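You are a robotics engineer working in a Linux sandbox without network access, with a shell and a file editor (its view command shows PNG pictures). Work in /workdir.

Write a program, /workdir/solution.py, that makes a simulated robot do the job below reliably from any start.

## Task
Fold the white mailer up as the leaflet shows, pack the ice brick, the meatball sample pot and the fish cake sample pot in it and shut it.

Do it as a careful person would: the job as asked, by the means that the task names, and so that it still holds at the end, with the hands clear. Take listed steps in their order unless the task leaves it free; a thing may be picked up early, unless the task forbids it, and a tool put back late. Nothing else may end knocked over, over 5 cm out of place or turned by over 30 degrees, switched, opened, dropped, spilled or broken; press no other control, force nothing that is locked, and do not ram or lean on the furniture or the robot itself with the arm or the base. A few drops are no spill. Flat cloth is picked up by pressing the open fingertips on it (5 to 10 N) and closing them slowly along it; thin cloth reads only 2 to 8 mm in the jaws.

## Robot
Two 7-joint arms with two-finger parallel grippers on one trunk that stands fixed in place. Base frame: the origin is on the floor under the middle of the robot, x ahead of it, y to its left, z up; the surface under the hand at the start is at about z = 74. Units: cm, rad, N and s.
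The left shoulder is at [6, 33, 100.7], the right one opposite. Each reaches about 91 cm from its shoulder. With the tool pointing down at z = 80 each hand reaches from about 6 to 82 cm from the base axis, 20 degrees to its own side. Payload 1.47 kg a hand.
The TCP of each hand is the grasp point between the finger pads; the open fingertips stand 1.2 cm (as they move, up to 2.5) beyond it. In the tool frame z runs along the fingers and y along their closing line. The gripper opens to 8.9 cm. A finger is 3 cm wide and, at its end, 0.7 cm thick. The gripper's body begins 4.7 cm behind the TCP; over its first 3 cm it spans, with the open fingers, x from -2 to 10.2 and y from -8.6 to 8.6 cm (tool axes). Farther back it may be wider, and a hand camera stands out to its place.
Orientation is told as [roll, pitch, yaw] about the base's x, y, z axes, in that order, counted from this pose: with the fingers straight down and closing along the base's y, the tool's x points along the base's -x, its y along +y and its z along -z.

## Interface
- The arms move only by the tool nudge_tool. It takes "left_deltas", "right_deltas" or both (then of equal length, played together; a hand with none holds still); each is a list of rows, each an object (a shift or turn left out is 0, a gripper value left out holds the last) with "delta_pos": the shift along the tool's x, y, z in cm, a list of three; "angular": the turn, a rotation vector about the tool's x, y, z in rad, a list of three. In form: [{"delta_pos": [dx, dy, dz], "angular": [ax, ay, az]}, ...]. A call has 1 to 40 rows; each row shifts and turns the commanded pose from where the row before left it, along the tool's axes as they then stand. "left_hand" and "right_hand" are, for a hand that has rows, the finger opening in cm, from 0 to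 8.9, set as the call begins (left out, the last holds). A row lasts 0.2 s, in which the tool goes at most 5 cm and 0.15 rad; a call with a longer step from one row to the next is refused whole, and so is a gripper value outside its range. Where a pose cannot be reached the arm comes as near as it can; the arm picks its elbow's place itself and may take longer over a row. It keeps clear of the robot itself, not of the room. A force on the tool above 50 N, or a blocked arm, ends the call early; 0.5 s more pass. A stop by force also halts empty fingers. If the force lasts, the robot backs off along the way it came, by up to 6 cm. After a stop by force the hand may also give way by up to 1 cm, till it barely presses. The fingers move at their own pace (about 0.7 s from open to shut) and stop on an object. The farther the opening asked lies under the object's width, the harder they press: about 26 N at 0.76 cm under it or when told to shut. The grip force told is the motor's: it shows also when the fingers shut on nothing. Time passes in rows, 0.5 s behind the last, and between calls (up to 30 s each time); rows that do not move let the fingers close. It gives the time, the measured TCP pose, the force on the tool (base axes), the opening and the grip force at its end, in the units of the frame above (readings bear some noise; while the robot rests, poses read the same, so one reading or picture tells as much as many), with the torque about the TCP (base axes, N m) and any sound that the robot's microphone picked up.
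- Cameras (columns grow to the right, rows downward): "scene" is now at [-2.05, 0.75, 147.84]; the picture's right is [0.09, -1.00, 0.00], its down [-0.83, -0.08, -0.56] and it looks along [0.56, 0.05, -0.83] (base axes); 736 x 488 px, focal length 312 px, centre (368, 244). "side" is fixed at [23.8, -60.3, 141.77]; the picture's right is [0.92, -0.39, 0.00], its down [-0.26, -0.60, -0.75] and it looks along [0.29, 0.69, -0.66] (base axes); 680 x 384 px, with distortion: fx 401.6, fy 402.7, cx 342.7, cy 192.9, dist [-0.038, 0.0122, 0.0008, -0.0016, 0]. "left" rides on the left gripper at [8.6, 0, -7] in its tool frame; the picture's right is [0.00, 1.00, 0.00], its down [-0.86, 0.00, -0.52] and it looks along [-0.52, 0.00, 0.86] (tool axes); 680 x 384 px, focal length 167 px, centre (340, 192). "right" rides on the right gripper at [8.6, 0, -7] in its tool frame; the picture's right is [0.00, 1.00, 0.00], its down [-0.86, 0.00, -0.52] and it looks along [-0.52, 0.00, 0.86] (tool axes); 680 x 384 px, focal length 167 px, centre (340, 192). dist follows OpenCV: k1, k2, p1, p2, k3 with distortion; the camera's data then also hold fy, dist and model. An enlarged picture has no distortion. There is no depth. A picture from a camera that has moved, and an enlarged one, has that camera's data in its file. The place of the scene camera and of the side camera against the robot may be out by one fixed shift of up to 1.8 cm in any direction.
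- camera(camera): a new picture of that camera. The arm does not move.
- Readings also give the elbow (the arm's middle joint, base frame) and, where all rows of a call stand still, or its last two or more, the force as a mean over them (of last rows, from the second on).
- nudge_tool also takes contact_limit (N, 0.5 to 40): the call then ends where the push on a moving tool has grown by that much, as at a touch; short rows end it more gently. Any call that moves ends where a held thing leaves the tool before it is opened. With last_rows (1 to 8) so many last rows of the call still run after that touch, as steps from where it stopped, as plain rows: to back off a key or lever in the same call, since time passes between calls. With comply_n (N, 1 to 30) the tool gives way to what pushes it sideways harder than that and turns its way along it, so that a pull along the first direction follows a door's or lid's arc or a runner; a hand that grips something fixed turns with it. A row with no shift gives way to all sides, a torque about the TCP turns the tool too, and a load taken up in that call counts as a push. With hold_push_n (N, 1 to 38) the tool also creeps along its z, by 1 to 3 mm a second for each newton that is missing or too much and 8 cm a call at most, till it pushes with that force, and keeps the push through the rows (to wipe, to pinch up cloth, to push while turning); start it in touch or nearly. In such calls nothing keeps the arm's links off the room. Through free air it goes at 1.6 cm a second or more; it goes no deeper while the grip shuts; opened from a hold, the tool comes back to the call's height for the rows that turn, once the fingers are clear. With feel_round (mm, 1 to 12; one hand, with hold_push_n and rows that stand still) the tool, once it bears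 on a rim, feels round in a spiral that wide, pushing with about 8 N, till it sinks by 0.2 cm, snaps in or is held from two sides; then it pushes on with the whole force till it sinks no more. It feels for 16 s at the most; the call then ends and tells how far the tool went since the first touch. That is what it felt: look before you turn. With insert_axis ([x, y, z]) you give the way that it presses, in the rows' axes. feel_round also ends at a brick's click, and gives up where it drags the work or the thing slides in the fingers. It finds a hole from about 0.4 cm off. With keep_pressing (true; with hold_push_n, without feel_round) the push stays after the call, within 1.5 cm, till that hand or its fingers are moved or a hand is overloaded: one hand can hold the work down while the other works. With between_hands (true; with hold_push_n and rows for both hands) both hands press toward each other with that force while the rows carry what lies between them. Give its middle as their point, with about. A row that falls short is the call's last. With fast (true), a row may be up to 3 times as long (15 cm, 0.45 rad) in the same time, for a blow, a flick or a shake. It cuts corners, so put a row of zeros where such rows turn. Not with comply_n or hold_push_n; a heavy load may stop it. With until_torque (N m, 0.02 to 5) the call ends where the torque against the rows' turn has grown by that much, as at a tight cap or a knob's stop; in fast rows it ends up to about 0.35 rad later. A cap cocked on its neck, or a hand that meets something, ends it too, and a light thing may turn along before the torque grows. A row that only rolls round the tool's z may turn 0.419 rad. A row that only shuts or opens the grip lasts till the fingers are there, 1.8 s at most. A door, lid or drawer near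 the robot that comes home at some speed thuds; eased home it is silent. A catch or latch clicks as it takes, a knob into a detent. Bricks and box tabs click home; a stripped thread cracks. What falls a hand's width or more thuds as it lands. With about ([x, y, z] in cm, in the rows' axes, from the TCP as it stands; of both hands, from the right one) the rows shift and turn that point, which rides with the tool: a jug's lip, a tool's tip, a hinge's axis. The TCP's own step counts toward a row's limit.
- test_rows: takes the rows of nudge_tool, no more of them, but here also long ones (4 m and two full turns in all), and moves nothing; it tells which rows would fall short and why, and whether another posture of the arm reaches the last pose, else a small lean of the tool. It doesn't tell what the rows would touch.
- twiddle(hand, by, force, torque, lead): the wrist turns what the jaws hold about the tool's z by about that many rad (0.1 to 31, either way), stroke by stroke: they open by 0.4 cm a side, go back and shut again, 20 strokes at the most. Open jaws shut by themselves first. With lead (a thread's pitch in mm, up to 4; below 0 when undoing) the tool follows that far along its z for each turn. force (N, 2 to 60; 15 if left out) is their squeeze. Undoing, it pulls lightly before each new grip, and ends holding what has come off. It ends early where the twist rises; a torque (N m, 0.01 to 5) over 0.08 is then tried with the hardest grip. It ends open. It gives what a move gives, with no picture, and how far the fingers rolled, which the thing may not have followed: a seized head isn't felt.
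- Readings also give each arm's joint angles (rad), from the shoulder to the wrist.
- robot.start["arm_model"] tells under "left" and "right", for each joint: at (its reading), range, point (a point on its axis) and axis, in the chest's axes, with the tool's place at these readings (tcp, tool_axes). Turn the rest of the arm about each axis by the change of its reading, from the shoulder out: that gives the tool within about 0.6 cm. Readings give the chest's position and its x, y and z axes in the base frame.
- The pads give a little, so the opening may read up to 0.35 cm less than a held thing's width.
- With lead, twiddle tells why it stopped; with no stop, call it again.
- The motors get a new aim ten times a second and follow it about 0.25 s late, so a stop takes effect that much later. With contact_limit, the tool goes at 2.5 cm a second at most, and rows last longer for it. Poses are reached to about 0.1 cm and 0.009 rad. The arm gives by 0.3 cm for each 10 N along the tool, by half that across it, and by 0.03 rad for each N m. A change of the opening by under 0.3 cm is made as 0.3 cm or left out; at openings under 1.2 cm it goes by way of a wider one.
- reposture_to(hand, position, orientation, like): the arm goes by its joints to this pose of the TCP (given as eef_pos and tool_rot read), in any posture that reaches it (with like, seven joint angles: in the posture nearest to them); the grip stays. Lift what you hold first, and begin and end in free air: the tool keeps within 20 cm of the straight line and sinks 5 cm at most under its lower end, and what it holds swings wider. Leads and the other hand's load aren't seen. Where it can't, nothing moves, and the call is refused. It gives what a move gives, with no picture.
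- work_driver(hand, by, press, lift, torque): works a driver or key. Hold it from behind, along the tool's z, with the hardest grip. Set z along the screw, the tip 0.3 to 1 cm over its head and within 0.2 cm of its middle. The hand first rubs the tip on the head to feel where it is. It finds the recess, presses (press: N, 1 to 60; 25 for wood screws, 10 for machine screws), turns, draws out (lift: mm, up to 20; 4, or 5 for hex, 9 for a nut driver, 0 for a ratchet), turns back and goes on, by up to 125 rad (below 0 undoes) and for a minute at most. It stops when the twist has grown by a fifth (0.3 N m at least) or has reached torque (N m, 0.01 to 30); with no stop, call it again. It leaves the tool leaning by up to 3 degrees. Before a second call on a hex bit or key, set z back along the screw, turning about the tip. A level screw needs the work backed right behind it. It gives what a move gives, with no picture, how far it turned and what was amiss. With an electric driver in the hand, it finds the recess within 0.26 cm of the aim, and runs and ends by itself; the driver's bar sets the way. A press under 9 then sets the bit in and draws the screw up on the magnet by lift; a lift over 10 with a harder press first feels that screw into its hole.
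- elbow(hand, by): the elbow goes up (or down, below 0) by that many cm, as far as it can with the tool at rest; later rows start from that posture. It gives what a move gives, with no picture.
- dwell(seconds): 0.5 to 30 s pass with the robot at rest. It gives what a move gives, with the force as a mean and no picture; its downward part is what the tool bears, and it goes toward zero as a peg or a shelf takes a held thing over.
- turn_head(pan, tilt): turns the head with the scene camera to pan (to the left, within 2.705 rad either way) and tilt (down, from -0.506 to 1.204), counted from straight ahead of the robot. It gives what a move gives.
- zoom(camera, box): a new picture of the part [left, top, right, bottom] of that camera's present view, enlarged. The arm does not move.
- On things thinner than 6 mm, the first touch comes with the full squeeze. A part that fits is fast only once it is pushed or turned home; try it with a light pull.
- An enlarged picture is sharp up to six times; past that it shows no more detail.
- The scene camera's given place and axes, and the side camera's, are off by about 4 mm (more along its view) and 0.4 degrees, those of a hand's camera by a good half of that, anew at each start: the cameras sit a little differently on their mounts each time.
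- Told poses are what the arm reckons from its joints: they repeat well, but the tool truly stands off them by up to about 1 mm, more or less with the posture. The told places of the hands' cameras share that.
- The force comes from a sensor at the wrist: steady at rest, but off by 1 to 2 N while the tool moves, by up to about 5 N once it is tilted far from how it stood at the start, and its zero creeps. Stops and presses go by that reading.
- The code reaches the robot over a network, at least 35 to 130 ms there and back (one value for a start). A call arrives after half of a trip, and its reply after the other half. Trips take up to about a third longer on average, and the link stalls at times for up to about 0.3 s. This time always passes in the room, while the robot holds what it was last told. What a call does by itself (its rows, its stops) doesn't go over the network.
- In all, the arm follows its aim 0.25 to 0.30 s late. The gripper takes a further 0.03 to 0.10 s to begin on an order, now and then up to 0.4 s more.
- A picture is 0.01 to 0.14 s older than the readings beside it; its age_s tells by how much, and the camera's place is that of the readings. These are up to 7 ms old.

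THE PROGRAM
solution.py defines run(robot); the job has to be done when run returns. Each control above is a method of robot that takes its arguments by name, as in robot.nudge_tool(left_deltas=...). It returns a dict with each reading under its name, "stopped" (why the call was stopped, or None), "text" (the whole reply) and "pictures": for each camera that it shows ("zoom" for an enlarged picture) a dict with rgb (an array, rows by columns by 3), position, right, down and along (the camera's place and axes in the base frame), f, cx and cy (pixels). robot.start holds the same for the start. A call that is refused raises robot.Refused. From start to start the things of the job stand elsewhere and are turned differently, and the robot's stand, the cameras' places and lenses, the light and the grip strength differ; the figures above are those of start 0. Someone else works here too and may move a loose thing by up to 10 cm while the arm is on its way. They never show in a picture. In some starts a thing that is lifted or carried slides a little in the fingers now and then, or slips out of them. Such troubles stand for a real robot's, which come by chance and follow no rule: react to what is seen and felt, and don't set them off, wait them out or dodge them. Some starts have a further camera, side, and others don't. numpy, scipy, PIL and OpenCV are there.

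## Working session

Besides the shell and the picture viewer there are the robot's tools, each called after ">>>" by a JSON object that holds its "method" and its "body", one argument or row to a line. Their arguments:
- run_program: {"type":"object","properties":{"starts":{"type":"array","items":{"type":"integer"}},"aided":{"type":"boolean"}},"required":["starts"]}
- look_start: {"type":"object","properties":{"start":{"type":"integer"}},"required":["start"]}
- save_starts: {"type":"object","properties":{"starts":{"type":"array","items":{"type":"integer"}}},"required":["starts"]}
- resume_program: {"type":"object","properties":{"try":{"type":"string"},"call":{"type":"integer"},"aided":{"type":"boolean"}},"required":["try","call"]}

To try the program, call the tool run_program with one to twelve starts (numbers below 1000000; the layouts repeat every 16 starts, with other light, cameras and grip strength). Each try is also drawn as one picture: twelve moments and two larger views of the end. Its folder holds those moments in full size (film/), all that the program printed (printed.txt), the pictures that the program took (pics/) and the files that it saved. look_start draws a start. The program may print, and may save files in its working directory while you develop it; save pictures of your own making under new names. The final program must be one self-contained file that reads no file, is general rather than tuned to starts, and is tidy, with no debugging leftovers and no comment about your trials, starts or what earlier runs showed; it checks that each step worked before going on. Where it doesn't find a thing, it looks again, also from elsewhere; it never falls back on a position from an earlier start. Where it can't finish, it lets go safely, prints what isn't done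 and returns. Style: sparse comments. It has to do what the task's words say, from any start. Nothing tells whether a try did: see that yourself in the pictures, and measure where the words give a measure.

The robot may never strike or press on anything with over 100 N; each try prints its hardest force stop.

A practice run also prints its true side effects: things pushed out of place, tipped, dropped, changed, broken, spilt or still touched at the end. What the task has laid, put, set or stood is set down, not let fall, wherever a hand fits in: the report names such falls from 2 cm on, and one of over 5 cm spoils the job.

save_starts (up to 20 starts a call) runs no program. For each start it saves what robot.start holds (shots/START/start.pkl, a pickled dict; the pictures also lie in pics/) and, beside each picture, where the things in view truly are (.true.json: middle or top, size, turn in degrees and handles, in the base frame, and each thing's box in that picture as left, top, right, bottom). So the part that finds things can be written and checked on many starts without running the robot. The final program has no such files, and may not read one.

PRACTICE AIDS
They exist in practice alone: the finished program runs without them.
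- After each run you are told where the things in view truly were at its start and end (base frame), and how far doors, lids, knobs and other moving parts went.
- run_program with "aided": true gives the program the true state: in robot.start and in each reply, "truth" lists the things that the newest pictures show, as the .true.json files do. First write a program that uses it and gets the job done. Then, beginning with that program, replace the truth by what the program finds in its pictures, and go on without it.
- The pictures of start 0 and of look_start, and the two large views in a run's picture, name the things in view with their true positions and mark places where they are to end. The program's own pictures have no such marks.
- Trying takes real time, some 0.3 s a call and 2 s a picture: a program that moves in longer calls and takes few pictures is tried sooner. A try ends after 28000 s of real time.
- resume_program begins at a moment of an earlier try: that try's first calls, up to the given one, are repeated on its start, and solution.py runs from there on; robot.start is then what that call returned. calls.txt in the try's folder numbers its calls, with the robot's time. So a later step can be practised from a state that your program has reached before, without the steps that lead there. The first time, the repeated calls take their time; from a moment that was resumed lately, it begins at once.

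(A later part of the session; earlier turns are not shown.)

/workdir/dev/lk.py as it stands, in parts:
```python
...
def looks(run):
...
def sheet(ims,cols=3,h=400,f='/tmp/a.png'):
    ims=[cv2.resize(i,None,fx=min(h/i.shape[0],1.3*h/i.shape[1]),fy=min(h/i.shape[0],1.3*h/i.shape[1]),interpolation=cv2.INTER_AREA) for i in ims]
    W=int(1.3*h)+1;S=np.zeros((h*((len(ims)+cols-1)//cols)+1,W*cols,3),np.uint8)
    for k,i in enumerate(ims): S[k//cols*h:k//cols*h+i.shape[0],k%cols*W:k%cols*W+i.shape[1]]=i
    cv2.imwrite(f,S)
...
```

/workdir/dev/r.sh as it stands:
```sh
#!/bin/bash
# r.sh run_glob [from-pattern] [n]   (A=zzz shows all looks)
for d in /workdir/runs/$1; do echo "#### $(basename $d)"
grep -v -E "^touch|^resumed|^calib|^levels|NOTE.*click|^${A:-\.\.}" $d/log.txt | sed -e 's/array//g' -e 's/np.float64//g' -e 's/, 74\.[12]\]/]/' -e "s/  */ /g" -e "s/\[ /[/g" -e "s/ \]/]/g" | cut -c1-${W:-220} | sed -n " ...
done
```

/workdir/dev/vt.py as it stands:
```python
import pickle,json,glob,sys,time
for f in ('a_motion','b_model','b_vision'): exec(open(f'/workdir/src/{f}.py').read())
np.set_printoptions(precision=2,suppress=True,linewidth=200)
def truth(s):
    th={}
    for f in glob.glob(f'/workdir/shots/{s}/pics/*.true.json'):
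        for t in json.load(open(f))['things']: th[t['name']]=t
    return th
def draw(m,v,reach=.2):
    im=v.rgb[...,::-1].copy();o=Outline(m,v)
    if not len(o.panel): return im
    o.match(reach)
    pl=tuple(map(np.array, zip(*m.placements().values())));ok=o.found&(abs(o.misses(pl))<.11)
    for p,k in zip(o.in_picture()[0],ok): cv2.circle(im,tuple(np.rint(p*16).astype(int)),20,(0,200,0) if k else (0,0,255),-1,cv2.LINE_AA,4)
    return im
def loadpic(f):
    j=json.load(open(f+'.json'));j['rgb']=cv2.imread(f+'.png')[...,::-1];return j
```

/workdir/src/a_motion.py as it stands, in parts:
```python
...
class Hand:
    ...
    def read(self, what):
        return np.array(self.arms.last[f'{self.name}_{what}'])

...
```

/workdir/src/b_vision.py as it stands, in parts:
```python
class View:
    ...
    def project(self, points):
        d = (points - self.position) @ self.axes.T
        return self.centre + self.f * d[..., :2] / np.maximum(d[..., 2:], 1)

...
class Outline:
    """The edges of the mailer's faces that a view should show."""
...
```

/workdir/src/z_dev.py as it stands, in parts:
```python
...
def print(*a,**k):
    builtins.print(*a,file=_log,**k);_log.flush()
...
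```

>>> {"method": "run_program", "body": {
  "starts": [1,4,9,10,3,13],
  "aided": true
}}

```text
start 1: the program ran to its end; ended at 884 s after 517 calls; force stops 0; side effects: none; picture: runs/075_start1/film.png
truly, at the start (base frame, cm): white mailer middle [64.6, 7.7, 74.1], turned 136.0 degrees; ice brick middle [64.8, -22.5, 75.0], turned 145.0 degrees; white mailer inside top [64.3, 7.4, 74.3], turned 136.0 degrees; meatball sample pot middle [61.4, 36.9, 75.1], turned 132.0 degrees; fish cake sample pot middle [57.6, 28.7, 75.1], turned 109.0 degrees; white mailer tuck flap middle [48.8, -8.7, 74.1], turned to -0.0 degrees (shut 90.0, open 0.0); white mailer lid middle [53.9, -3.4, 74.1], turned to -0.0 degrees (shut 90.0, open 0.0); white mailer left lid wing middle [61.1, -10.5, 74.1], turned to 0.0 degrees (shut 90.0, open 0.0); white mailer right lid wing middle [46.6, 3.5, 74.1], turned to 0.0 degrees (shut 90.0, open 0.0); white mailer right inner wall middle [51.7, 20.1, 74.1], turned to 0.0 degrees (shut 90.0, open 0.0); white mailer right wall top middle [53.8, 18.1, 74.1], turned to -0.0 degrees (shut 90.0, open 0.0); white mailer back wall middle [59.2, 2.1, 74.1], turned to -0.0 degrees (shut 90.0, open 0.0); white mailer right back ear middle [51.2, 10.0, 74.1], turned to 0.0 degrees (shut 90.0, open 0.0); white mailer right outer wall middle [56.0, 16.0, 74.1], turned to -0.0 degrees (shut 90.0, open 0.0); white mailer left back ear middle [67.4, -5.6, 74.1], turned to 0.0 degrees (shut 90.0, open 0.0); white mailer right front ear middle [61.8, 21.0, 74.1], turned to -0.0 degrees (shut 90.0, open 0.0)
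truly, at the end (base frame, cm): white mailer middle [54.1, 0.5, 74.1], turned 89.0 degrees; ice brick middle [53.5, -3.6, 75.3], turned 90.0 degrees; white mailer inside top [53.7, 0.5, 74.3], turned 89.0 degrees; meatball sample pot middle [51.6, 2.7, 75.4], turned 100.0 degrees; fish cake sample pot middle [55.6, 4.8, 75.4], turned 112.0 degrees; white mailer right wall top middle [54.2, 9.5, 79.5], turned to 89.1 degrees (shut 90.0, open 0.0); white mailer left wall top middle [54.0, -8.6, 79.4], turned to 94.9 degrees (shut 90.0, open 0.0); white mailer right back ear middle [51.3, 9.5, 76.6], turned to 89.4 degrees (shut 90.0, open 0.0); white mailer left back ear middle [51.1, -8.5, 76.6], turned to 89.4 degrees (shut 90.0, open 0.0); white mailer right outer wall middle [54.2, 9.8, 76.8], turned to 89.5 degrees (shut 90.0, open 0.0); white mailer right inner wall middle [54.2, 9.1, 76.9], turned to 90.1 degrees (shut 90.0, open 0.0); white mailer right lid wing middle [54.1, 8.6, 77.3], turned to 92.0 degrees (shut 90.0, open 0.0); white mailer left outer wall middle [54.0, -8.9, 76.8], turned to 89.5 degrees (shut 90.0, open 0.0); white mailer left inner wall middle [54.0, -8.2, 76.8], turned to 84.3 degrees (shut 90.0, open 0.0); white mailer left lid wing middle [53.9, -7.5, 77.3], turned to 96.4 degrees (shut 90.0, open 0.0); white mailer right front ear middle [57.2, 9.4, 76.7], turned to 89.4 degrees (shut 90.0, open 0.0)
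truly, parts that move: white mailer tuck flap turns from 90 (shut) to 0 (open) degrees: -0 at the start, -0 to 125.6 on the way, 88.3 at the end; white mailer lid turns from 90 (shut) to 0 (open) degrees: -0 at the start, -0.3 to 91.2 on the way, 91.2 at the end; white mailer left lid wing turns from 90 (shut) to 0 (open) degrees: 0 at the start, -0.6 to 162.3 on the way, 96.4 at the end; white mailer right lid wing turns from 90 (shut) to 0 (open) degrees: 0 at the start, 0 to 154.9 on the way, 92 at the end; white mailer right inner wall turns from 90 (shut) to 0 (open) degrees: 0 at the start, 0 to 108.4 on the way, 90.1 at the end; white mailer right wall top turns from 90 (shut) to 0 (open) degrees: -0 at the start, -0 to 99.3 on the way, 89.1 at the end; white mailer back wall turns from 90 (shut) to 0 (open) degrees: -0 at the start, -0.1 to 145.9 on the way, 91.4 at the end; white mailer right back ear turns from 90 (shut) to 0 (open) degrees: 0 at the start, -22.5 to 158.4 on the way, 89.4 at the end

start 4: the program ran to its end; ended at 959 s after 545 calls; force stops 0; side effects: none; picture: runs/075_start4/film.png
truly, at the start (base frame, cm): white mailer middle [61.9, -8.2, 74.1], turned 18.0 degrees; ice brick middle [64.0, -40.8, 75.0], turned -60.0 degrees; white mailer inside top [61.7, -7.8, 74.3], turned 18.0 degrees; meatball sample pot middle [71.8, 21.1, 75.1], turned -156.0 degrees; fish cake sample pot middle [54.9, 36.0, 75.1], turned -102.0 degrees; white mailer tuck flap middle [54.8, 13.4, 74.1], turned to -0.0 degrees (shut 90.0, open 0.0); white mailer left inner wall middle [44.9, -13.8, 74.1], turned to -0.0 degrees (shut 90.0, open 0.0); white mailer left lid wing middle [47.4, 3.4, 74.1], turned to 0.0 degrees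 (shut 90.0, open 0.0); white mailer left wall top middle [47.6, -12.9, 74.1], turned to -0.0 degrees (shut 90.0, open 0.0); white mailer left outer wall middle [50.5, -12.0, 74.1], turned to -0.0 degrees (shut 90.0, open 0.0); white mailer lid middle [57.1, 6.5, 74.1], turned to -0.0 degrees (shut 90.0, open 0.0); white mailer left front ear middle [53.6, -19.0, 74.1], turned to -0.0 degrees (shut 90.0, open 0.0); white mailer left back ear middle [48.8, -4.4, 74.1], turned to 0.0 degrees (shut 90.0, open 0.0); white mailer back wall middle [59.4, -0.8, 74.1], turned to -0.0 degrees (shut 90.0, open 0.0); white mailer right lid wing middle [66.7, 9.7, 74.1], turned to 0.0 degrees (shut 90.0, open 0.0); white mailer front wall middle [64.3, -15.6, 74.1], turned to 0.0 degrees (shut 90.0, open 0.0)
truly, at the end (base frame, cm): white mailer middle [53.4, -0.3, 74.1], turned 87.0 degrees; ice brick middle [52.6, -4.9, 75.3], turned -93.0 degrees; white mailer inside top [53.0, -0.3, 74.3], turned 87.0 degrees; meatball sample pot middle [51.0, 1.6, 75.4], turned -128.0 degrees; fish cake sample pot middle [55.1, 3.6, 75.4], turned -105.0 degrees; white mailer left wall top middle [53.0, -9.3, 79.4], turned to 90.7 degrees (shut 90.0, open 0.0); white mailer right wall top middle [53.8, 8.7, 79.4], turned to 91.0 degrees (shut 90.0, open 0.0); white mailer left back ear middle [50.1, -9.2, 76.6], turned to 89.4 degrees (shut 90.0, open 0.0); white mailer left outer wall middle [53.0, -9.7, 76.8], turned to 89.5 degrees (shut 90.0, open 0.0); white mailer right back ear middle [51.0, 8.8, 76.6], turned to 89.4 degrees (shut 90.0, open 0.0); white mailer left inner wall middle [53.0, -9.0, 76.9], turned to 88.5 degrees (shut 90.0, open 0.0); white mailer left lid wing middle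 [53.0, -8.3, 77.3], turned to 97.5 degrees (shut 90.0, open 0.0); white mailer right outer wall middle [53.9, 9.0, 76.8], turned to 89.5 degrees (shut 90.0, open 0.0); white mailer right inner wall middle [53.8, 8.3, 76.9], turned to 88.2 degrees (shut 90.0, open 0.0); white mailer left front ear middle [55.9, -9.5, 76.7], turned to 89.4 degrees (shut 90.0, open 0.0); white mailer right lid wing middle [53.7, 7.4, 77.4], turned to 103.3 degrees (shut 90.0, open 0.0)
truly, parts that move: white mailer tuck flap turns from 90 (shut) to 0 (open) degrees: -0 at the start, -0.6 to 128.5 on the way, 88.3 at the end; white mailer left inner wall turns from 90 (shut) to 0 (open) degrees: -0 at the start, -0 to 109 on the way, 88.5 at the end; white mailer left lid wing turns from 90 (shut) to 0 (open) degrees: 0 at the start, -2 to 163.9 on the way, 97.5 at the end; white mailer left wall top turns from 90 (shut) to 0 (open) degrees: -0 at the start, -0 to 99.1 on the way, 90.7 at the end; white mailer left outer wall turns from 90 (shut) to 0 (open) degrees: -0 at the start, -0 to 90.5 on the way, 89.5 at the end; white mailer lid turns from 90 (shut) to 0 (open) degrees: -0 at the start, -0.7 to 91.2 on the way, 91.2 at the end; white mailer left front ear turns from 90 (shut) to 0 (open) degrees: -0 at the start, -0 to 156.8 on the way, 89.4 at the end; white mailer left back ear turns from 90 (shut) to 0 (open) degrees: 0 at the start, -27.2 to 156.8 on the way, 89.4 at the end

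start 9: the program ran to its end; ended at 862 s after 510 calls; force stops 0; side effects: none; picture: runs/075_start9/film.png
truly, at the start (base frame, cm): white mailer middle [45.7, -10.3, 74.1], turned 106.0 degrees; ice brick middle [35.5, -33.3, 75.0], turned 116.0 degrees; white mailer inside top [45.3, -10.4, 74.3], turned 106.0 degrees; meatball sample pot middle [50.5, 14.8, 75.1], turned -77.0 degrees; fish cake sample pot middle [35.1, 17.3, 75.1], turned -105.0 degrees; white mailer left inner wall middle [50.5, -27.6, 74.1], turned to -0.0 degrees (shut 90.0, open 0.0); white mailer left wall top middle [49.7, -24.8, 74.1], turned to -0.0 degrees (shut 90.0, open 0.0); white mailer left back ear middle [41.3, -23.2, 74.1], turned to 0.0 degrees (shut 90.0, open 0.0); white mailer left outer wall middle [48.9, -21.9, 74.1], turned to -0.0 degrees (shut 90.0, open 0.0); white mailer left lid wing middle [33.5, -24.2, 74.1], turned to 0.0 degrees (shut 90.0, open 0.0); white mailer left front ear middle [56.1, -19.1, 74.1], turned to -0.0 degrees (shut 90.0, open 0.0); white mailer back wall middle [38.2, -12.4, 74.1], turned to -0.0 degrees (shut 90.0, open 0.0); white mailer lid middle [30.8, -14.5, 74.1], turned to -0.0 degrees (shut 90.0, open 0.0); white mailer right inner wall middle [40.9, 6.9, 74.1], turned to 0.0 degrees (shut 90.0, open 0.0); white mailer front wall middle [53.2, -8.2, 74.1], turned to 0.0 degrees (shut 90.0, open 0.0); white mailer right wall top middle [41.7, 4.1, 74.1], turned to -0.0 degrees (shut 90.0, open 0.0)
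truly, at the end (base frame, cm): white mailer middle [44.4, -0.5, 74.1], turned 88.0 degrees; ice brick middle [43.8, -4.7, 75.3], turned 91.0 degrees; white mailer inside top [44.0, -0.5, 74.3], turned 88.0 degrees; meatball sample pot middle [41.8, 1.4, 75.4], turned -109.0 degrees; fish cake sample pot middle [45.8, 3.5, 75.4], turned -105.0 degrees; white mailer left wall top middle [44.1, -9.5, 79.5], turned to 88.3 degrees (shut 90.0, open 0.0); white mailer right wall top middle [44.7, 8.5, 79.5], turned to 88.7 degrees (shut 90.0, open 0.0); white mailer left outer wall middle [44.0, -9.8, 76.8], turned to 89.5 degrees (shut 90.0, open 0.0); white mailer left back ear middle [41.2, -9.4, 76.6], turned to 89.4 degrees (shut 90.0, open 0.0); white mailer left inner wall middle [44.1, -9.1, 76.9], turned to 91.0 degrees (shut 90.0, open 0.0); white mailer left lid wing middle [44.1, -8.5, 77.4], turned to 94.7 degrees (shut 90.0, open 0.0); white mailer right back ear middle [41.8, 8.6, 76.6], turned to 89.4 degrees (shut 90.0, open 0.0); white mailer left front ear middle [47.0, -9.6, 76.7], turned to 89.4 degrees (shut 90.0, open 0.0); white mailer right outer wall middle [44.7, 8.9, 76.8], turned to 89.5 degrees (shut 90.0, open 0.0); white mailer right inner wall middle [44.7, 8.1, 76.9], turned to 90.5 degrees (shut 90.0, open 0.0); white mailer right lid wing middle [44.6, 7.5, 77.4], turned to 95.8 degrees (shut 90.0, open 0.0)
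truly, parts that move: white mailer left inner wall turns from 90 (shut) to 0 (open) degrees: -0 at the start, -0 to 108.7 on the way, 91 at the end; white mailer left wall top turns from 90 (shut) to 0 (open) degrees: -0 at the start, -0 to 99.2 on the way, 88.3 at the end; white mailer left back ear turns from 90 (shut) to 0 (open) degrees: 0 at the start, -25.2 to 158.1 on the way, 89.4 at the end; white mailer left outer wall turns from 90 (shut) to 0 (open) degrees: -0 at the start, -0 to 90.5 on the way, 89.5 at the end; white mailer left lid wing turns from 90 (shut) to 0 (open) degrees: 0 at the start, -0.6 to 159.3 on the way, 94.7 at the end; white mailer left front ear turns from 90 (shut) to 0 (open) degrees: -0 at the start, -0.2 to 151.9 on the way, 89.4 at the end; white mailer back wall turns from 90 (shut) to 0 (open) degrees: -0 at the start, -0 to 146.8 on the way, 91.4 at the end; white mailer lid turns from 90 (shut) to 0 (open) degrees: -0 at the start, -0.4 to 90.8 on the way, 90.8 at the end

start 10: the program ran to its end; ended at 910 s after 508 calls; force stops 0; side effects: none; picture: runs/075_start10/film.png
truly, at the start (base frame, cm): white mailer middle [40.2, -2.8, 74.1], turned -133.0 degrees; ice brick middle [35.4, -23.4, 75.0], turned -9.0 degrees; white mailer inside top [40.5, -3.1, 74.3], turned -133.0 degrees; meatball sample pot middle [44.2, 28.1, 75.1], turned 123.0 degrees; fish cake sample pot middle [36.1, 31.9, 75.1], turned 161.0 degrees; white mailer back wall middle [45.9, -8.2, 74.1], turned to -0.0 degrees (shut 90.0, open 0.0); white mailer lid middle [51.5, -13.4, 74.1], turned to -0.0 degrees (shut 90.0, open 0.0); white mailer right back ear middle [38.2, -16.2, 74.1], turned to 0.0 degrees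 (shut 90.0, open 0.0); white mailer right lid wing middle [44.7, -20.8, 74.1], turned to 0.0 degrees (shut 90.0, open 0.0); white mailer left back ear middle [53.5, 0.1, 74.1], turned to 0.0 degrees (shut 90.0, open 0.0); white mailer left lid wing middle [58.5, -6.0, 74.1], turned to 0.0 degrees (shut 90.0, open 0.0); white mailer right outer wall middle [32.0, -11.6, 74.1], turned to -0.0 degrees (shut 90.0, open 0.0); white mailer left front ear middle [42.3, 10.6, 74.1], turned to -0.0 degrees (shut 90.0, open 0.0); white mailer tuck flap middle [56.8, -18.3, 74.1], turned to -0.0 degrees (shut 90.0, open 0.0); white mailer left outer wall middle [48.4, 5.9, 74.1], turned to -0.0 degrees (shut 90.0, open 0.0); white mailer front wall middle [34.6, 2.5, 74.1], turned to 0.0 degrees (shut 90.0, open 0.0)
truly, at the end (base frame, cm): white mailer middle [45.4, -0.3, 74.1], turned 86.0 degrees; ice brick middle [44.5, -4.4, 75.3], turned -93.0 degrees; white mailer inside top [45.0, -0.2, 74.3], turned 86.0 degrees; meatball sample pot middle [42.8, 1.8, 75.4], turned 118.0 degrees; fish cake sample pot middle [46.9, 3.8, 75.4], turned 156.0 degrees; white mailer left wall top middle [44.8, -9.3, 79.4], turned to 90.9 degrees (shut 90.0, open 0.0); white mailer right wall top middle [45.9, 8.7, 79.5], turned to 89.1 degrees (shut 90.0, open 0.0); white mailer left outer wall middle [44.8, -9.6, 76.8], turned to 89.5 degrees (shut 90.0, open 0.0); white mailer left back ear middle [41.9, -9.1, 76.6], turned to 89.4 degrees (shut 90.0, open 0.0); white mailer right back ear middle [43.1, 8.9, 76.6], turned to 89.4 degrees (shut 90.0, open 0.0); white mailer left inner wall middle [44.8, -8.9, 76.9], turned to 88.4 degrees (shut 90.0, open 0.0); white mailer right outer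 wall middle [46.0, 9.1, 76.8], turned to 89.5 degrees (shut 90.0, open 0.0); white mailer left lid wing middle [44.8, -8.3, 77.3], turned to 95.1 degrees (shut 90.0, open 0.0); white mailer left front ear middle [47.7, -9.4, 76.7], turned to 89.4 degrees (shut 90.0, open 0.0); white mailer right inner wall middle [45.9, 8.4, 76.9], turned to 90.1 degrees (shut 90.0, open 0.0); white mailer right lid wing middle [45.8, 7.9, 77.3], turned to 90.7 degrees (shut 90.0, open 0.0)
truly, parts that move: white mailer back wall turns from 90 (shut) to 0 (open) degrees: -0 at the start, -0 to 146.7 on the way, 91.4 at the end; white mailer lid turns from 90 (shut) to 0 (open) degrees: -0 at the start, -0.4 to 91.2 on the way, 91.2 at the end; white mailer right back ear turns from 90 (shut) to 0 (open) degrees: 0 at the start, -24.7 to 157.1 on the way, 89.4 at the end; white mailer right lid wing turns from 90 (shut) to 0 (open) degrees: 0 at the start, 0 to 154.6 on the way, 90.7 at the end; white mailer left back ear turns from 90 (shut) to 0 (open) degrees: 0 at the start, -24.7 to 155.7 on the way, 89.4 at the end; white mailer left lid wing turns from 90 (shut) to 0 (open) degrees: 0 at the start, -0.6 to 159.9 on the way, 95.1 at the end; white mailer right outer wall turns from 90 (shut) to 0 (open) degrees: -0 at the start, -0 to 90.5 on the way, 89.5 at the end; white mailer left front ear turns from 90 (shut) to 0 (open) degrees: -0 at the start, -10.2 to 151.9 on the way, 89.4 at the end

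start 3: the program ran to its end; ended at 877 s after 493 calls; force stops 0; side effects: none; picture: runs/075_start3/film.png
truly, at the start (base frame, cm): white mailer middle [38.8, -4.6, 74.1], turned -67.0 degrees; ice brick middle [39.5, -27.9, 75.0], turned -95.0 degrees; white mailer inside top [39.2, -4.5, 74.3], turned -67.0 degrees; meatball sample pot middle [60.1, 22.6, 75.1], turned -88.0 degrees; fish cake sample pot middle [47.7, 18.6, 75.1], turned -61.0 degrees; white mailer right outer wall middle [43.6, -15.7, 74.1], turned to -0.0 degrees (shut 90.0, open 0.0); white mailer right wall top middle [44.7, -18.4, 74.1], turned to -0.0 degrees (shut 90.0, open 0.0); white mailer right inner wall middle [45.9, -21.1, 74.1], turned to 0.0 degrees (shut 90.0, open 0.0); white mailer right back ear middle [50.3, -11.9, 74.1], turned to 0.0 degrees (shut 90.0, open 0.0); white mailer right front ear middle [36.2, -18.0, 74.1], turned to -0.0 degrees (shut 90.0, open 0.0); white mailer back wall middle [46.0, -1.5, 74.1], turned to -0.0 degrees (shut 90.0, open 0.0); white mailer front wall middle [31.7, -7.7, 74.1], turned to 0.0 degrees (shut 90.0, open 0.0); white mailer right lid wing middle [57.1, -7.8, 74.1], turned to 0.0 degrees (shut 90.0, open 0.0); white mailer lid middle [53.0, 1.5, 74.1], turned to -0.0 degrees (shut 90.0, open 0.0); white mailer left back ear middle [41.4, 8.7, 74.1], turned to 0.0 degrees (shut 90.0, open 0.0); white mailer left lid wing middle [49.1, 10.8, 74.1], turned to 0.0 degrees (shut 90.0, open 0.0)
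truly, at the end (base frame, cm): white mailer middle [46.3, -0.2, 74.1], turned 87.0 degrees; ice brick middle [45.7, -4.5, 75.3], turned -91.0 degrees; white mailer inside top [45.9, -0.2, 74.3], turned 87.0 degrees; meatball sample pot middle [43.9, 1.6, 75.4], turned -46.0 degrees; fish cake sample pot middle [47.9, 3.9, 75.4], turned -64.0 degrees; white mailer left wall top middle [45.9, -9.2, 79.5], turned to 88.6 degrees (shut 90.0, open 0.0); white mailer right wall top middle [46.8, 8.8, 79.5], turned to 90.5 degrees (shut 90.0, open 0.0); white mailer left outer wall middle [45.8, -9.6, 76.8], turned to 89.5 degrees (shut 90.0, open 0.0); white mailer left back ear middle [43.0, -9.1, 76.6], turned to 89.4 degrees (shut 90.0, open 0.0); white mailer right back ear middle [44.0, 8.9, 76.6], turned to 89.4 degrees (shut 90.0, open 0.0); white mailer right outer wall middle [46.8, 9.1, 76.8], turned to 89.5 degrees (shut 90.0, open 0.0); white mailer left inner wall middle [45.9, -8.8, 76.9], turned to 90.6 degrees (shut 90.0, open 0.0); white mailer left lid wing middle [45.9, -8.4, 77.3], turned to 88.8 degrees (shut 90.0, open 0.0); white mailer left front ear middle [48.8, -9.4, 76.7], turned to 89.4 degrees (shut 90.0, open 0.0); white mailer right inner wall middle [46.8, 8.4, 76.9], turned to 88.7 degrees (shut 90.0, open 0.0); white mailer right lid wing middle [46.7, 8.0, 77.3], turned to 90.4 degrees (shut 90.0, open 0.0)
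truly, parts that move: white mailer right outer wall turns from 90 (shut) to 0 (open) degrees: -0 at the start, -0 to 90.6 on the way, 89.5 at the end; white mailer right wall top turns from 90 (shut) to 0 (open) degrees: -0 at the start, -0 to 99.3 on the way, 90.5 at the end; white mailer right inner wall turns from 90 (shut) to 0 (open) degrees: 0 at the start, 0 to 109.7 on the way, 88.7 at the end; white mailer right back ear turns from 90 (shut) to 0 (open) degrees: 0 at the start, -25.8 to 156 on the way, 89.4 at the end; white mailer right front ear turns from 90 (shut) to 0 (open) degrees: -0 at the start, -0.2 to 158.9 on the way, 89.4 at the end; white mailer back wall turns from 90 (shut) to 0 (open) degrees: -0 at the start, -0 to 147 on the way, 91.4 at the end; white mailer front wall turns from 90 (shut) to 0 (open) degrees: 0 at the start, 0 to 132.3 on the way, 89.1 at the end; white mailer right lid wing turns from 90 (shut) to 0 (open) degrees: 0 at the start, 0 to 152.7 on the way, 90.4 at the end

start 13: the program ran to its end; ended at 869 s after 493 calls; force stops 0; side effects: none; picture: runs/075_start13/film.png
truly, at the start (base frame, cm): white mailer middle [57.7, -10.3, 74.1], turned -21.0 degrees; ice brick middle [58.3, -39.4, 75.0], turned 16.0 degrees; white mailer inside top [57.8, -9.9, 74.3], turned -21.0 degrees; meatball sample pot middle [46.0, 18.8, 75.1], turned -147.0 degrees; fish cake sample pot middle [55.9, 20.4, 75.1], turned -178.0 degrees; white mailer left lid wing middle [53.7, 7.8, 74.1], turned to 0.0 degrees (shut 90.0, open 0.0); white mailer left back ear middle [49.8, 0.8, 74.1], turned to 0.0 degrees (shut 90.0, open 0.0); white mailer left inner wall middle [40.9, -4.0, 74.1], turned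 to -0.0 degrees (shut 90.0, open 0.0); white mailer left wall top middle [43.6, -5.1, 74.1], turned to -0.0 degrees (shut 90.0, open 0.0); white mailer left front ear middle [44.5, -13.6, 74.1], turned to -0.0 degrees (shut 90.0, open 0.0); white mailer left outer wall middle [46.4, -6.1, 74.1], turned to -0.0 degrees (shut 90.0, open 0.0); white mailer lid middle [63.1, 4.1, 74.1], turned to -0.0 degrees (shut 90.0, open 0.0); white mailer tuck flap middle [65.6, 11.0, 74.1], turned to -0.0 degrees (shut 90.0, open 0.0); white mailer front wall middle [54.9, -17.6, 74.1], turned to 0.0 degrees (shut 90.0, open 0.0); white mailer back wall middle [60.4, -3.0, 74.1], turned to -0.0 degrees (shut 90.0, open 0.0); white mailer right front ear middle [65.5, -21.4, 74.1], turned to -0.0 degrees (shut 90.0, open 0.0)
truly, at the end (base frame, cm): white mailer middle [47.9, 0.1, 74.1], turned 87.0 degrees; ice brick middle [47.2, -4.2, 75.3], turned 87.0 degrees; white mailer inside top [47.5, 0.1, 74.3], turned 87.0 degrees; meatball sample pot middle [45.3, 2.1, 75.4], turned -105.0 degrees; fish cake sample pot middle [49.4, 4.1, 75.4], turned 179.0 degrees; white mailer left wall top middle [47.4, -8.9, 79.5], turned to 88.6 degrees (shut 90.0, open 0.0); white mailer right wall top middle [48.4, 9.1, 79.4], turned to 90.7 degrees (shut 90.0, open 0.0); white mailer right back ear middle [45.5, 9.2, 76.6], turned to 89.4 degrees (shut 90.0, open 0.0); white mailer left back ear middle [44.6, -8.8, 76.6], turned to 89.4 degrees (shut 90.0, open 0.0); white mailer left outer wall middle [47.4, -9.3, 76.8], turned to 89.5 degrees (shut 90.0, open 0.0); white mailer right outer wall middle [48.4, 9.4, 76.8], turned to 89.5 degrees (shut 90.0, open 0.0); white mailer left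 inner wall middle [47.4, -8.6, 76.9], turned to 90.6 degrees (shut 90.0, open 0.0); white mailer right inner wall middle [48.3, 8.7, 76.9], turned to 88.6 degrees (shut 90.0, open 0.0); white mailer right lid wing middle [48.3, 8.2, 77.3], turned to 92.0 degrees (shut 90.0, open 0.0); white mailer left lid wing middle [47.4, -7.9, 77.3], turned to 97.5 degrees (shut 90.0, open 0.0); white mailer left front ear middle [50.4, -9.1, 76.7], turned to 89.4 degrees (shut 90.0, open 0.0)
truly, parts that move: white mailer left lid wing turns from 90 (shut) to 0 (open) degrees: 0 at the start, -0.6 to 164 on the way, 97.5 at the end; white mailer left back ear turns from 90 (shut) to 0 (open) degrees: 0 at the start, -22.5 to 156.6 on the way, 89.4 at the end; white mailer left inner wall turns from 90 (shut) to 0 (open) degrees: -0 at the start, -0 to 108.6 on the way, 90.6 at the end; white mailer left wall top turns from 90 (shut) to 0 (open) degrees: -0 at the start, -0 to 99.2 on the way, 88.6 at the end; white mailer left front ear turns from 90 (shut) to 0 (open) degrees: -0 at the start, -0 to 153.5 on the way, 89.4 at the end; white mailer left outer wall turns from 90 (shut) to 0 (open) degrees: -0 at the start, -0 to 90.5 on the way, 89.5 at the end; white mailer lid turns from 90 (shut) to 0 (open) degrees: -0 at the start, -0.3 to 91.2 on the way, 91.2 at the end; white mailer tuck flap turns from 90 (shut) to 0 (open) degrees: -0 at the start, -0 to 125.6 on the way, 88.3 at the end
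```

```bash
cd /workdir; dev/r.sh '075_*' | grep -v "^packed\|^park\|^edge" | cut -c1-200 | grep -v "^==" 
```

```text
#### 075_start1
!! 135 look [54.64 0.45] 176.9 q=0.94 err [-0.06 0.05] -0.1 BW=90(86)[0/0] FW=-1(0)[21/26] 
!! 196 look [53.9 -0.2] 90.0 q=0.45 err [-0.1 -0.] 0.0 RBE=92(94)[8/25] RFE=90(90)[15/18] 
!! 352 look [53.68 0.1] 89.7 q=0.50 err [-0.12 0.2] -0.3 ROW=93(90)[19/38] 
!! 356 look [53.66 0.18] 89.6 q=0.51 err [-0.14 0.28] -0.4 
!! 377 look [53.55 0.01] 89.9 q=0.50 err [-0.25 0.11] -0.1 
389 STOP stopped in row 5 (left hand): the held thing left the tool; the commanded pose is now the measured o
!! 411 look [53.59 0.01] 90.1 q=0.48 err [-0.21 0.11] 0.1 
!! 417 look [53.66 0.18] 89.6 q=0.51 err [-0.14 0.28] -0.4 
!! 433 look [53.5 0.35] 90.8 q=0.56 err [-0.4 0.05] -0.2 
DONE 884.3
#### 075_start10
!! 65 look [40.2 -0.46] 189.1 q=0.98 err [-0.3 0.04] 0.1 
!! 144 look [41.31 -0.01] 183.7 q=0.93 err [0.01 -0.01] -0.3 BW=99(87)[0/0] FW=-1(-0)[17/26] 
!! 204 look [44.94 -0.22] 89.7 q=0.46 err [-0.06 -0.12] -0.3 RBE=91(93)[11/25] RFE=90(90)[18/18] 
446 SING left 9.8 [0.15 0.55 -0.47 2.42 1.32 1.87 -2.98]
!! 453 look [45.22 -0.43] 87.2 q=0.65 err [0.12 -0.13] -0.8 RLW=87(91)[15/34] 
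460 SING right 9.3 [0.19 0.52 -0.51 2.47 1.39 1.85 -2.98]
461 SING right 9.0 [0.18 0.5 -0.53 2.54 1.36 1.85 -3.03]
462 SING right 8.8 [0.29 0.46 -0.47 2.58 1.51 1.78 -3.01]
DONE 909.6
#### 075_start13
339 STOP stopped in row 14 (right hand): the held thing left the tool; the commanded pose is now the measured
!! 343 look [47.38 0.33] 88.3 q=0.62 err [-0.32 -0.07] -0.7 
DONE 869.0
#### 075_start3
!! 173 look [45.19 -0.11] 90.1 q=0.66 err [0.29 -0.11] 0.1 BW=74(74?)[31/36] FW=77(76?)[26/26] RBE=-10(-10)[35/54] RFE=-0(-0)[18/18] 
!! 430 look [46.18 -0.61] 90.3 q=0.57 err [0.38 -0.11] 0.3 TF=77(75)[70/89] 
431 SING left 9.4 [0.21 0.53 -0.53 2.46 1.37 1.87 -2.99]
!! 438 look [46.12 -0.64] 90.9 q=0.61 err [0.32 -0.14] -0.1 RLW=88(90)[28/34] 
470 STOP stopped in row 4 (left hand): the held thing left the tool; the commanded pose is now the measured o
!! 491 look [46.45 -0.31] 88.7 q=0.56 err [0.15 -0.11] 1.7 lid=90(91?)[83/151] TF=84(88?)[28/58] 
DONE 877.0
#### 075_start4
!! 47 look [62.31 -8.6] 17.6 q=0.99 err [0.41 -0.4] -0.4 
!! 58 look [55.7 -0.63] 5.6 q=0.99 err [0.5 -0.33] -0.4 
!! 68 look [55.77 -0.63] 5.6 q=0.99 err [0.57 -0.33] -0.4 
!! 117 look [55.39 -0.71] 5.4 q=0.71 err [0.09 -0.11] 0.4 BW=85(87)[30/32] lid=6(1)[3/4] TF=-0(1)[16/32] 
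!! 165 look [53.9 -0.3] 90.7 q=0.40 err [-0.1 0.] 0.7 BW=71(75)[0/34] 
!! 186 look [53.91 -0.33] 90.6 q=0.35 err [0.01 -0.03] 0.6 RBE=94(95)[14/25] RFE=93(91)[10/18] the mailer is not to be seen
Trying to fold the left ears: the mailer is not to be seen.
!! 209 look [53.63 -0.63] 89.7 q=0.41 err [0.03 -0.13] 0.7 BW=75(79)[6/42] 
!! 225 look [53.51 -0.45] 89.0 q=0.53 err [0.01 -0.15] 0.0 BW=74(79)[6/42] 
!! 254 look [53.49 -0.42] 89.3 q=0.50 err [-0.01 -0.22] 0.3 BW=74(78)[11/50] 
!! 265 look [53.54 -0.44] 89.0 q=0.58 err [0.14 -0.14] -0.0 LOW=42(41?)[30/35] BW=74(78)[30/50] 
!! 271 look [53.57 -0.47] 88.9 q=0.60 err [0.07 -0.17] -0.1 BW=84(88)[31/50] 
!! 309 look [53.33 -0.42] 88.9 q=0.58 err [-0.07 -0.12] -0.1 BW=85(89?)[21/52] FW=92(90?)[78/128] ROW=2(1)[31/38] RIW=-5(0)[67/93] 
!! 389 look [53.55 -0.56] 88.6 q=0.37 err [0.15 -0.06] 0.6 
!! 419 look [53.39 -0.43] 88.4 q=0.40 err [-0.01 0.07] 0.4 
!! 445 look [53.4 -0.27] 88.6 q=0.40 err [0. 0.03] -0.4 
!! 457 look [53.12 -0.54] 88.0 q=0.62 err [-0.18 -0.24] -0.0 lid=1(-0)[4/8] 
!! 466 look [53.19 -0.58] 87.6 q=0.65 err [-0.21 -0.18] -0.4 TF=72(76)[59/89] 
!! 474 look [53.14 -0.53] 88.1 q=0.63 err [-0.26 -0.23] 0.1 RLW=70(97)[9/34] 
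!! 482 look [53.11 -0.52] 88.1 q=0.69 err [-0.19 -0.22] 0.1 RLW=66(103)[0/0] 
DONE 959.0
#### 075_start9
!! 63 look [44.05 0.73] 170.8 q=0.93 err [-0.05 -0.17] -0.2 
!! 139 look [41.93 0.65] 177.8 q=0.70 err [-0.07 -0.05] -0.2 BW=79(87)[1/2] FW=-1(-0)[24/26] 
!! 214 look [44.51 -0.3] 89.3 q=0.44 err [-0.09 -0.1] 0.3 BW=76(78)[4/42] 
!! 297 look [44.36 -0.11] 89.4 q=0.56 err [-0.14 -0.01] 0.4 BW=87(88?)[15/52] FW=92(90?)[72/128] ROW=2(1)[26/43] RIW=-5(0)[73/93] 
!! 350 look [44. -0.18] 89.9 q=0.48 err [-0.3 -0.08] 0.9 ROW=91(90)[24/37] 
!! 354 look [44.01 -0.2] 89.9 q=0.49 err [-0.29 -0.1] 0.9 
!! 382 look [44.09 -0.66] 89.3 q=0.47 err [-0.31 -0.06] 0.3 
!! 401 look [44.03 -0.5] 88.6 q=0.49 err [-0.37 0.1] -0.4 
!! 407 look [44.1 -0.67] 89.2 q=0.52 err [-0.3 -0.07] 0.2 
!! 427 look [44.24 -0.54] 88.8 q=0.44 err [-0.16 0.06] -0.2 
434 SING right 9.4 [0.2 0.52 -0.5 2.47 1.39 1.85 -2.98]
449 SING left 9.0 [0.28 0.54 -0.6 2.49 1.35 1.9 -3.02]
450 SING left 8.9 [0.36 0.49 -0.52 2.54 1.48 1.82 -3.]
464 SING right 9.1 [0.19 0.51 -0.55 2.51 1.32 1.87 -3.03]
465 SING right 9.0 [0.27 0.46 -0.47 2.57 1.46 1.79 -3.01]
DONE 861.5
```

View /workdir/runs/075_start1/film.png

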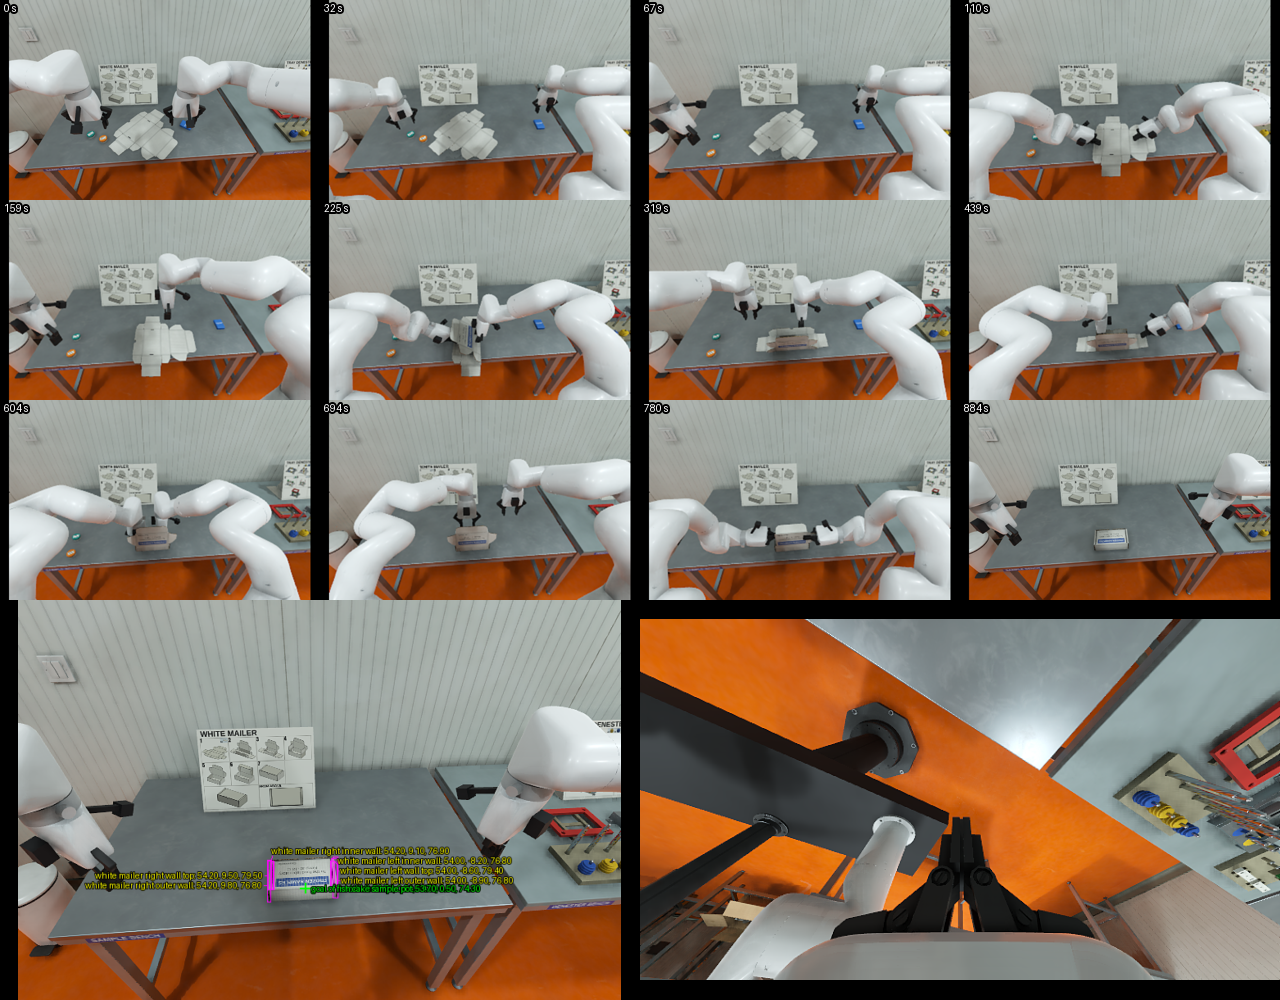

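```bash
cd /workdir && cat dev/lk.py; nproc; grep -h "RLW\|LLW" runs/075_*/log.txt | cut -c1-200 | sed 's/.*q=/q=/' | head -30
```

```text
"""offline looks"""
exec(open('/workdir/dev/vt.py').read())
exec(open('/workdir/src/b_zeyes.py').read())
NAMES={'front':'front wall','back':'back wall','lid':'lid','tuck':'tuck flap'}
for _s,_w in ((1,'right'),(-1,'left')):
    for _k,_v in {'front ear':'front ear','back ear':'back ear','wing':'lid wing','outer':'outer wall','top':'wall top','inner':'inner wall'}.items(): NAMES[_k,_s]=f'{_w} {_v}'
def looks(run):
    d=glob.glob(f'/workdir/runs/{run}*')[0]
    calls=[int(l.split()[0]) for l in open(d+'/calls.txt') if l.split()[-1] in('zoom','camera')]
    pics=sorted(glob.glob(d+'/pics/*.png'),key=lambda f:int(f.split('/')[-1].split('_')[0]))
    pics=[p for p in pics if not p.split('/')[-1].startswith('000')]
    pm=dict(zip(calls[::-1],pics[::-1]))
    out=[]
    for L in pickle.load(open(d+'/looks.pkl','rb')):
        t=L['truth'];m=t.get('white mailer')
        if not m: continue
        L['views']=[View(c,loadpic(pm[L['calls'][0]+1+i][:-4]),L['errors'][c]) for i,c in enumerate(L['cameras'])]
        o,y,an=L['before'];L['prior']=lambda o=o,y=y,an=an:Mailer(Frame(*o,y),an)
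        L['true']=Mailer(Frame(*m['centre'][:2],o[2],m['yaw']),{k:(t[NAMES[k]]['now'] if k in NAMES and NAMES[k] in t else 0) for k in PANELS})
        out.append(L)
    return out
def sheet(ims,cols=3,h=400,f='/tmp/a.png'):
    ims=[cv2.resize(i,None,fx=min(h/i.shape[0],1.3*h/i.shape[1]),fy=min(h/i.shape[0],1.3*h/i.shape[1]),interpolation=cv2.INTER_AREA) for i in ims]
    W=int(1.3*h)+1;S=np.zeros((h*((len(ims)+cols-1)//cols)+1,W*cols,3),np.uint8)
    for k,i in enumerate(ims): S[k//cols*h:k//cols*h+i.shape[0],k%cols*W:k%cols*W+i.shape[1]]=i
    cv2.imwrite(f,S)
def calib(run,Ls,z=None):
    d=glob.glob(f'/workdir/runs/{run}*')[0]
    calls=[int(l.split()[0]) for l in open(d+'/calls.txt') if l.split()[-1] in('zoom','camera')]
    pics=sorted(glob.glob(d+'/pics/*.png'),key=lambda f:int(f.split('/')[-1].split('_')[0]))
    pm=dict(zip(calls[::-1],pics[::-1]))
    k=next(i for i in range(len(Ls)-1) if Ls[i+1]['creases'])
    cs=[c for c in calls if c>Ls[k]['calls'][1]][:7]
    err={c:np.zeros(6) for c in('scene','left','right')};err['scene'][:]=Ls[k]['errors']['scene']
    vs=[View(n,loadpic(pm[c][:-4]),err[n]) for c,n in zip(cs,['left']*3+['right']*3+['scene'])]
    m=Ls[k]['prior']();m.frame.origin[2]=z or m.frame.origin[2];fit(m,vs[-1:])
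    q=fit(m,vs,cameras=err,reaches=(1,.6,.4,.3,.2))
    print('calib',q,m.frame.origin,m.frame.yaw,Ls[k]['true'].frame.origin,err)
    return m,vs,err
def evaluate(Ls,f=None):
    for i,L in enumerate(Ls):
        m=L['prior']();t=L['true'];views=L['views'];creases=L['creases']
        if np.linalg.norm(m.frame.origin-t.frame.origin)>3 or abs(wrap(m.frame.yaw-t.frame.yaw))>9: continue
        t0=time.time();q=f(m,views,creases)
        print(i,L['calls'][1],'q=%.2f'%q,(m.frame.origin-t.frame.origin)[:2],'%.1f'%wrap(m.frame.yaw-t.frame.yaw),*['%s=%.0f(%.0f)%s'%(k,m.angles[k],t.angles[k],m.support[k]) for k in creases],'%.1fs'%(time.time()-t0))
def track0(mailer,views,creases):
    fit(mailer, views, reaches=(1.2, 0.6))
    for name, (low, high) in creases.items():
        scan(mailer, views, name, np.arange(low, high + 1, 1.5 if name == 'back' else 3))
    return fit(mailer, views, list(creases), reaches=(0.8, 0.5, 0.3, 0.2))
2
q=0.65 err [-0.16  0.15] -0.1 lid=0(1?)[6/12] TF=1(0?)[79/96] RLW=1(0)[44/60] LLW=-1(0)[41/60] 
q=0.58 err [0.02 0.04] -0.4 RLW=90(92)[32/34] 
q=0.64 err [-0.02  0.24] -0.0 LLW=98(96)[22/34] 
q=0.71 err [-0.11 -0.08] -0.1 lid=-0(1?)[7/12] TF=4(1?)[79/96] RLW=3(0)[44/60] LLW=-0(0)[46/60] 
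q=0.65 err [ 0.12 -0.13] -0.8 RLW=87(91)[15/34] 
q=0.55 err [-0.06  0.02] -0.1 LLW=97(95)[15/34] 
q=0.63 err [-0.09  0.02] -0.7 lid=-0(1?)[6/12] TF=1(0?)[89/96] RLW=1(0)[38/60] LLW=-1(0)[42/60] 
q=0.68 err [-0.02  0.04] -0.1 RLW=90(92)[33/34] 
q=0.56 err [-0.03 -0.2 ] 0.2 LLW=100(98)[12/34] 
q=0.57 err [ 0.14 -0.19] -0.2 lid=-1(1?)[5/12] TF=4(0?)[65/96] RLW=-1(0)[28/60] LLW=2(0)[37/60] 
q=0.61 err [ 0.32 -0.14] -0.1 RLW=88(90)[28/34] 
q=0.51 err [ 0.04 -0.2 ] 0.1 LLW=90(88)[17/34] 
q=0.64 err [-0.19 -0.17] -0.7 lid=1(1?)[7/12] TF=0(0?)[60/96] RLW=0(0)[44/60] LLW=2(0)[35/60] 
q=0.63 err [-0.26 -0.23] 0.1 RLW=70(97)[9/34] 
q=0.69 err [-0.19 -0.22] 0.1 RLW=66(103)[0/0] 
q=0.64 err [-0.2  -0.18] 0.3 RLW=106(104)[23/34] 
q=0.56 err [-0.04 -0.11] 0.7 LLW=97(98)[34/34] 
q=0.62 err [-0.27 -0.07] 0.2 lid=-0(1?)[5/12] TF=2(0?)[65/96] RLW=2(0)[27/60] LLW=1(0)[38/60] 
q=0.71 err [-0.14 -0.12] 0.5 RLW=93(96)[30/34] 
q=0.66 err [-0.26 -0.09] 0.7 LLW=95(95)[30/34] 
```

```bash
cd /workdir && cat dev/vt.py | head -40; cat > /tmp/t.py <<'E'
exec(open('/workdir/dev/lk.py').read())
Ls=looks('075_start4')
ims=[]
for L in Ls:
    if L['calls'][0] in range(176,186) or L['calls'][1] in (474,) or L['calls'][0] in range(378,389):
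        print(L['calls'],L['cameras'],L['creases'])
        for v in L['views']:
            im=v.rgb[...,::-1].copy();o=Outline(L['true'],v)
            for p in v.project(o.points): cv2.circle(im,tuple(np.rint(p).astype(int)),1,(0,0,255),-1)
            ims.append(im)
sheet(ims[:6],3,380)
E
python3 /tmp/t.py
```

```text
import pickle,json,glob,sys,time
for f in ('a_motion','b_model','b_vision'): exec(open(f'/workdir/src/{f}.py').read())
np.set_printoptions(precision=2,suppress=True,linewidth=200)
def truth(s):
    th={}
    for f in glob.glob(f'/workdir/shots/{s}/pics/*.true.json'):
        for t in json.load(open(f))['things']: th[t['name']]=t
    return th
def draw(m,v,reach=.2):
    im=v.rgb[...,::-1].copy();o=Outline(m,v)
    if not len(o.panel): return im
    o.match(reach)
    pl=tuple(map(np.array, zip(*m.placements().values())));ok=o.found&(abs(o.misses(pl))<.11)
    for p,k in zip(o.in_picture()[0],ok): cv2.circle(im,tuple(np.rint(p*16).astype(int)),20,(0,200,0) if k else (0,0,255),-1,cv2.LINE_AA,4)
    return im
def loadpic(f):
    j=json.load(open(f+'.json'));j['rgb']=cv2.imread(f+'.png')[...,::-1];return j
(176, 186) ['scene', 'left'] {('back ear', 1): (-15, 110), ('front ear', 1): (-15, 110)}
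(379, 389) ['scene', 'right'] {}
(472, 474) ['scene', 'left'] {('wing', 1): (-15, 110)}
```

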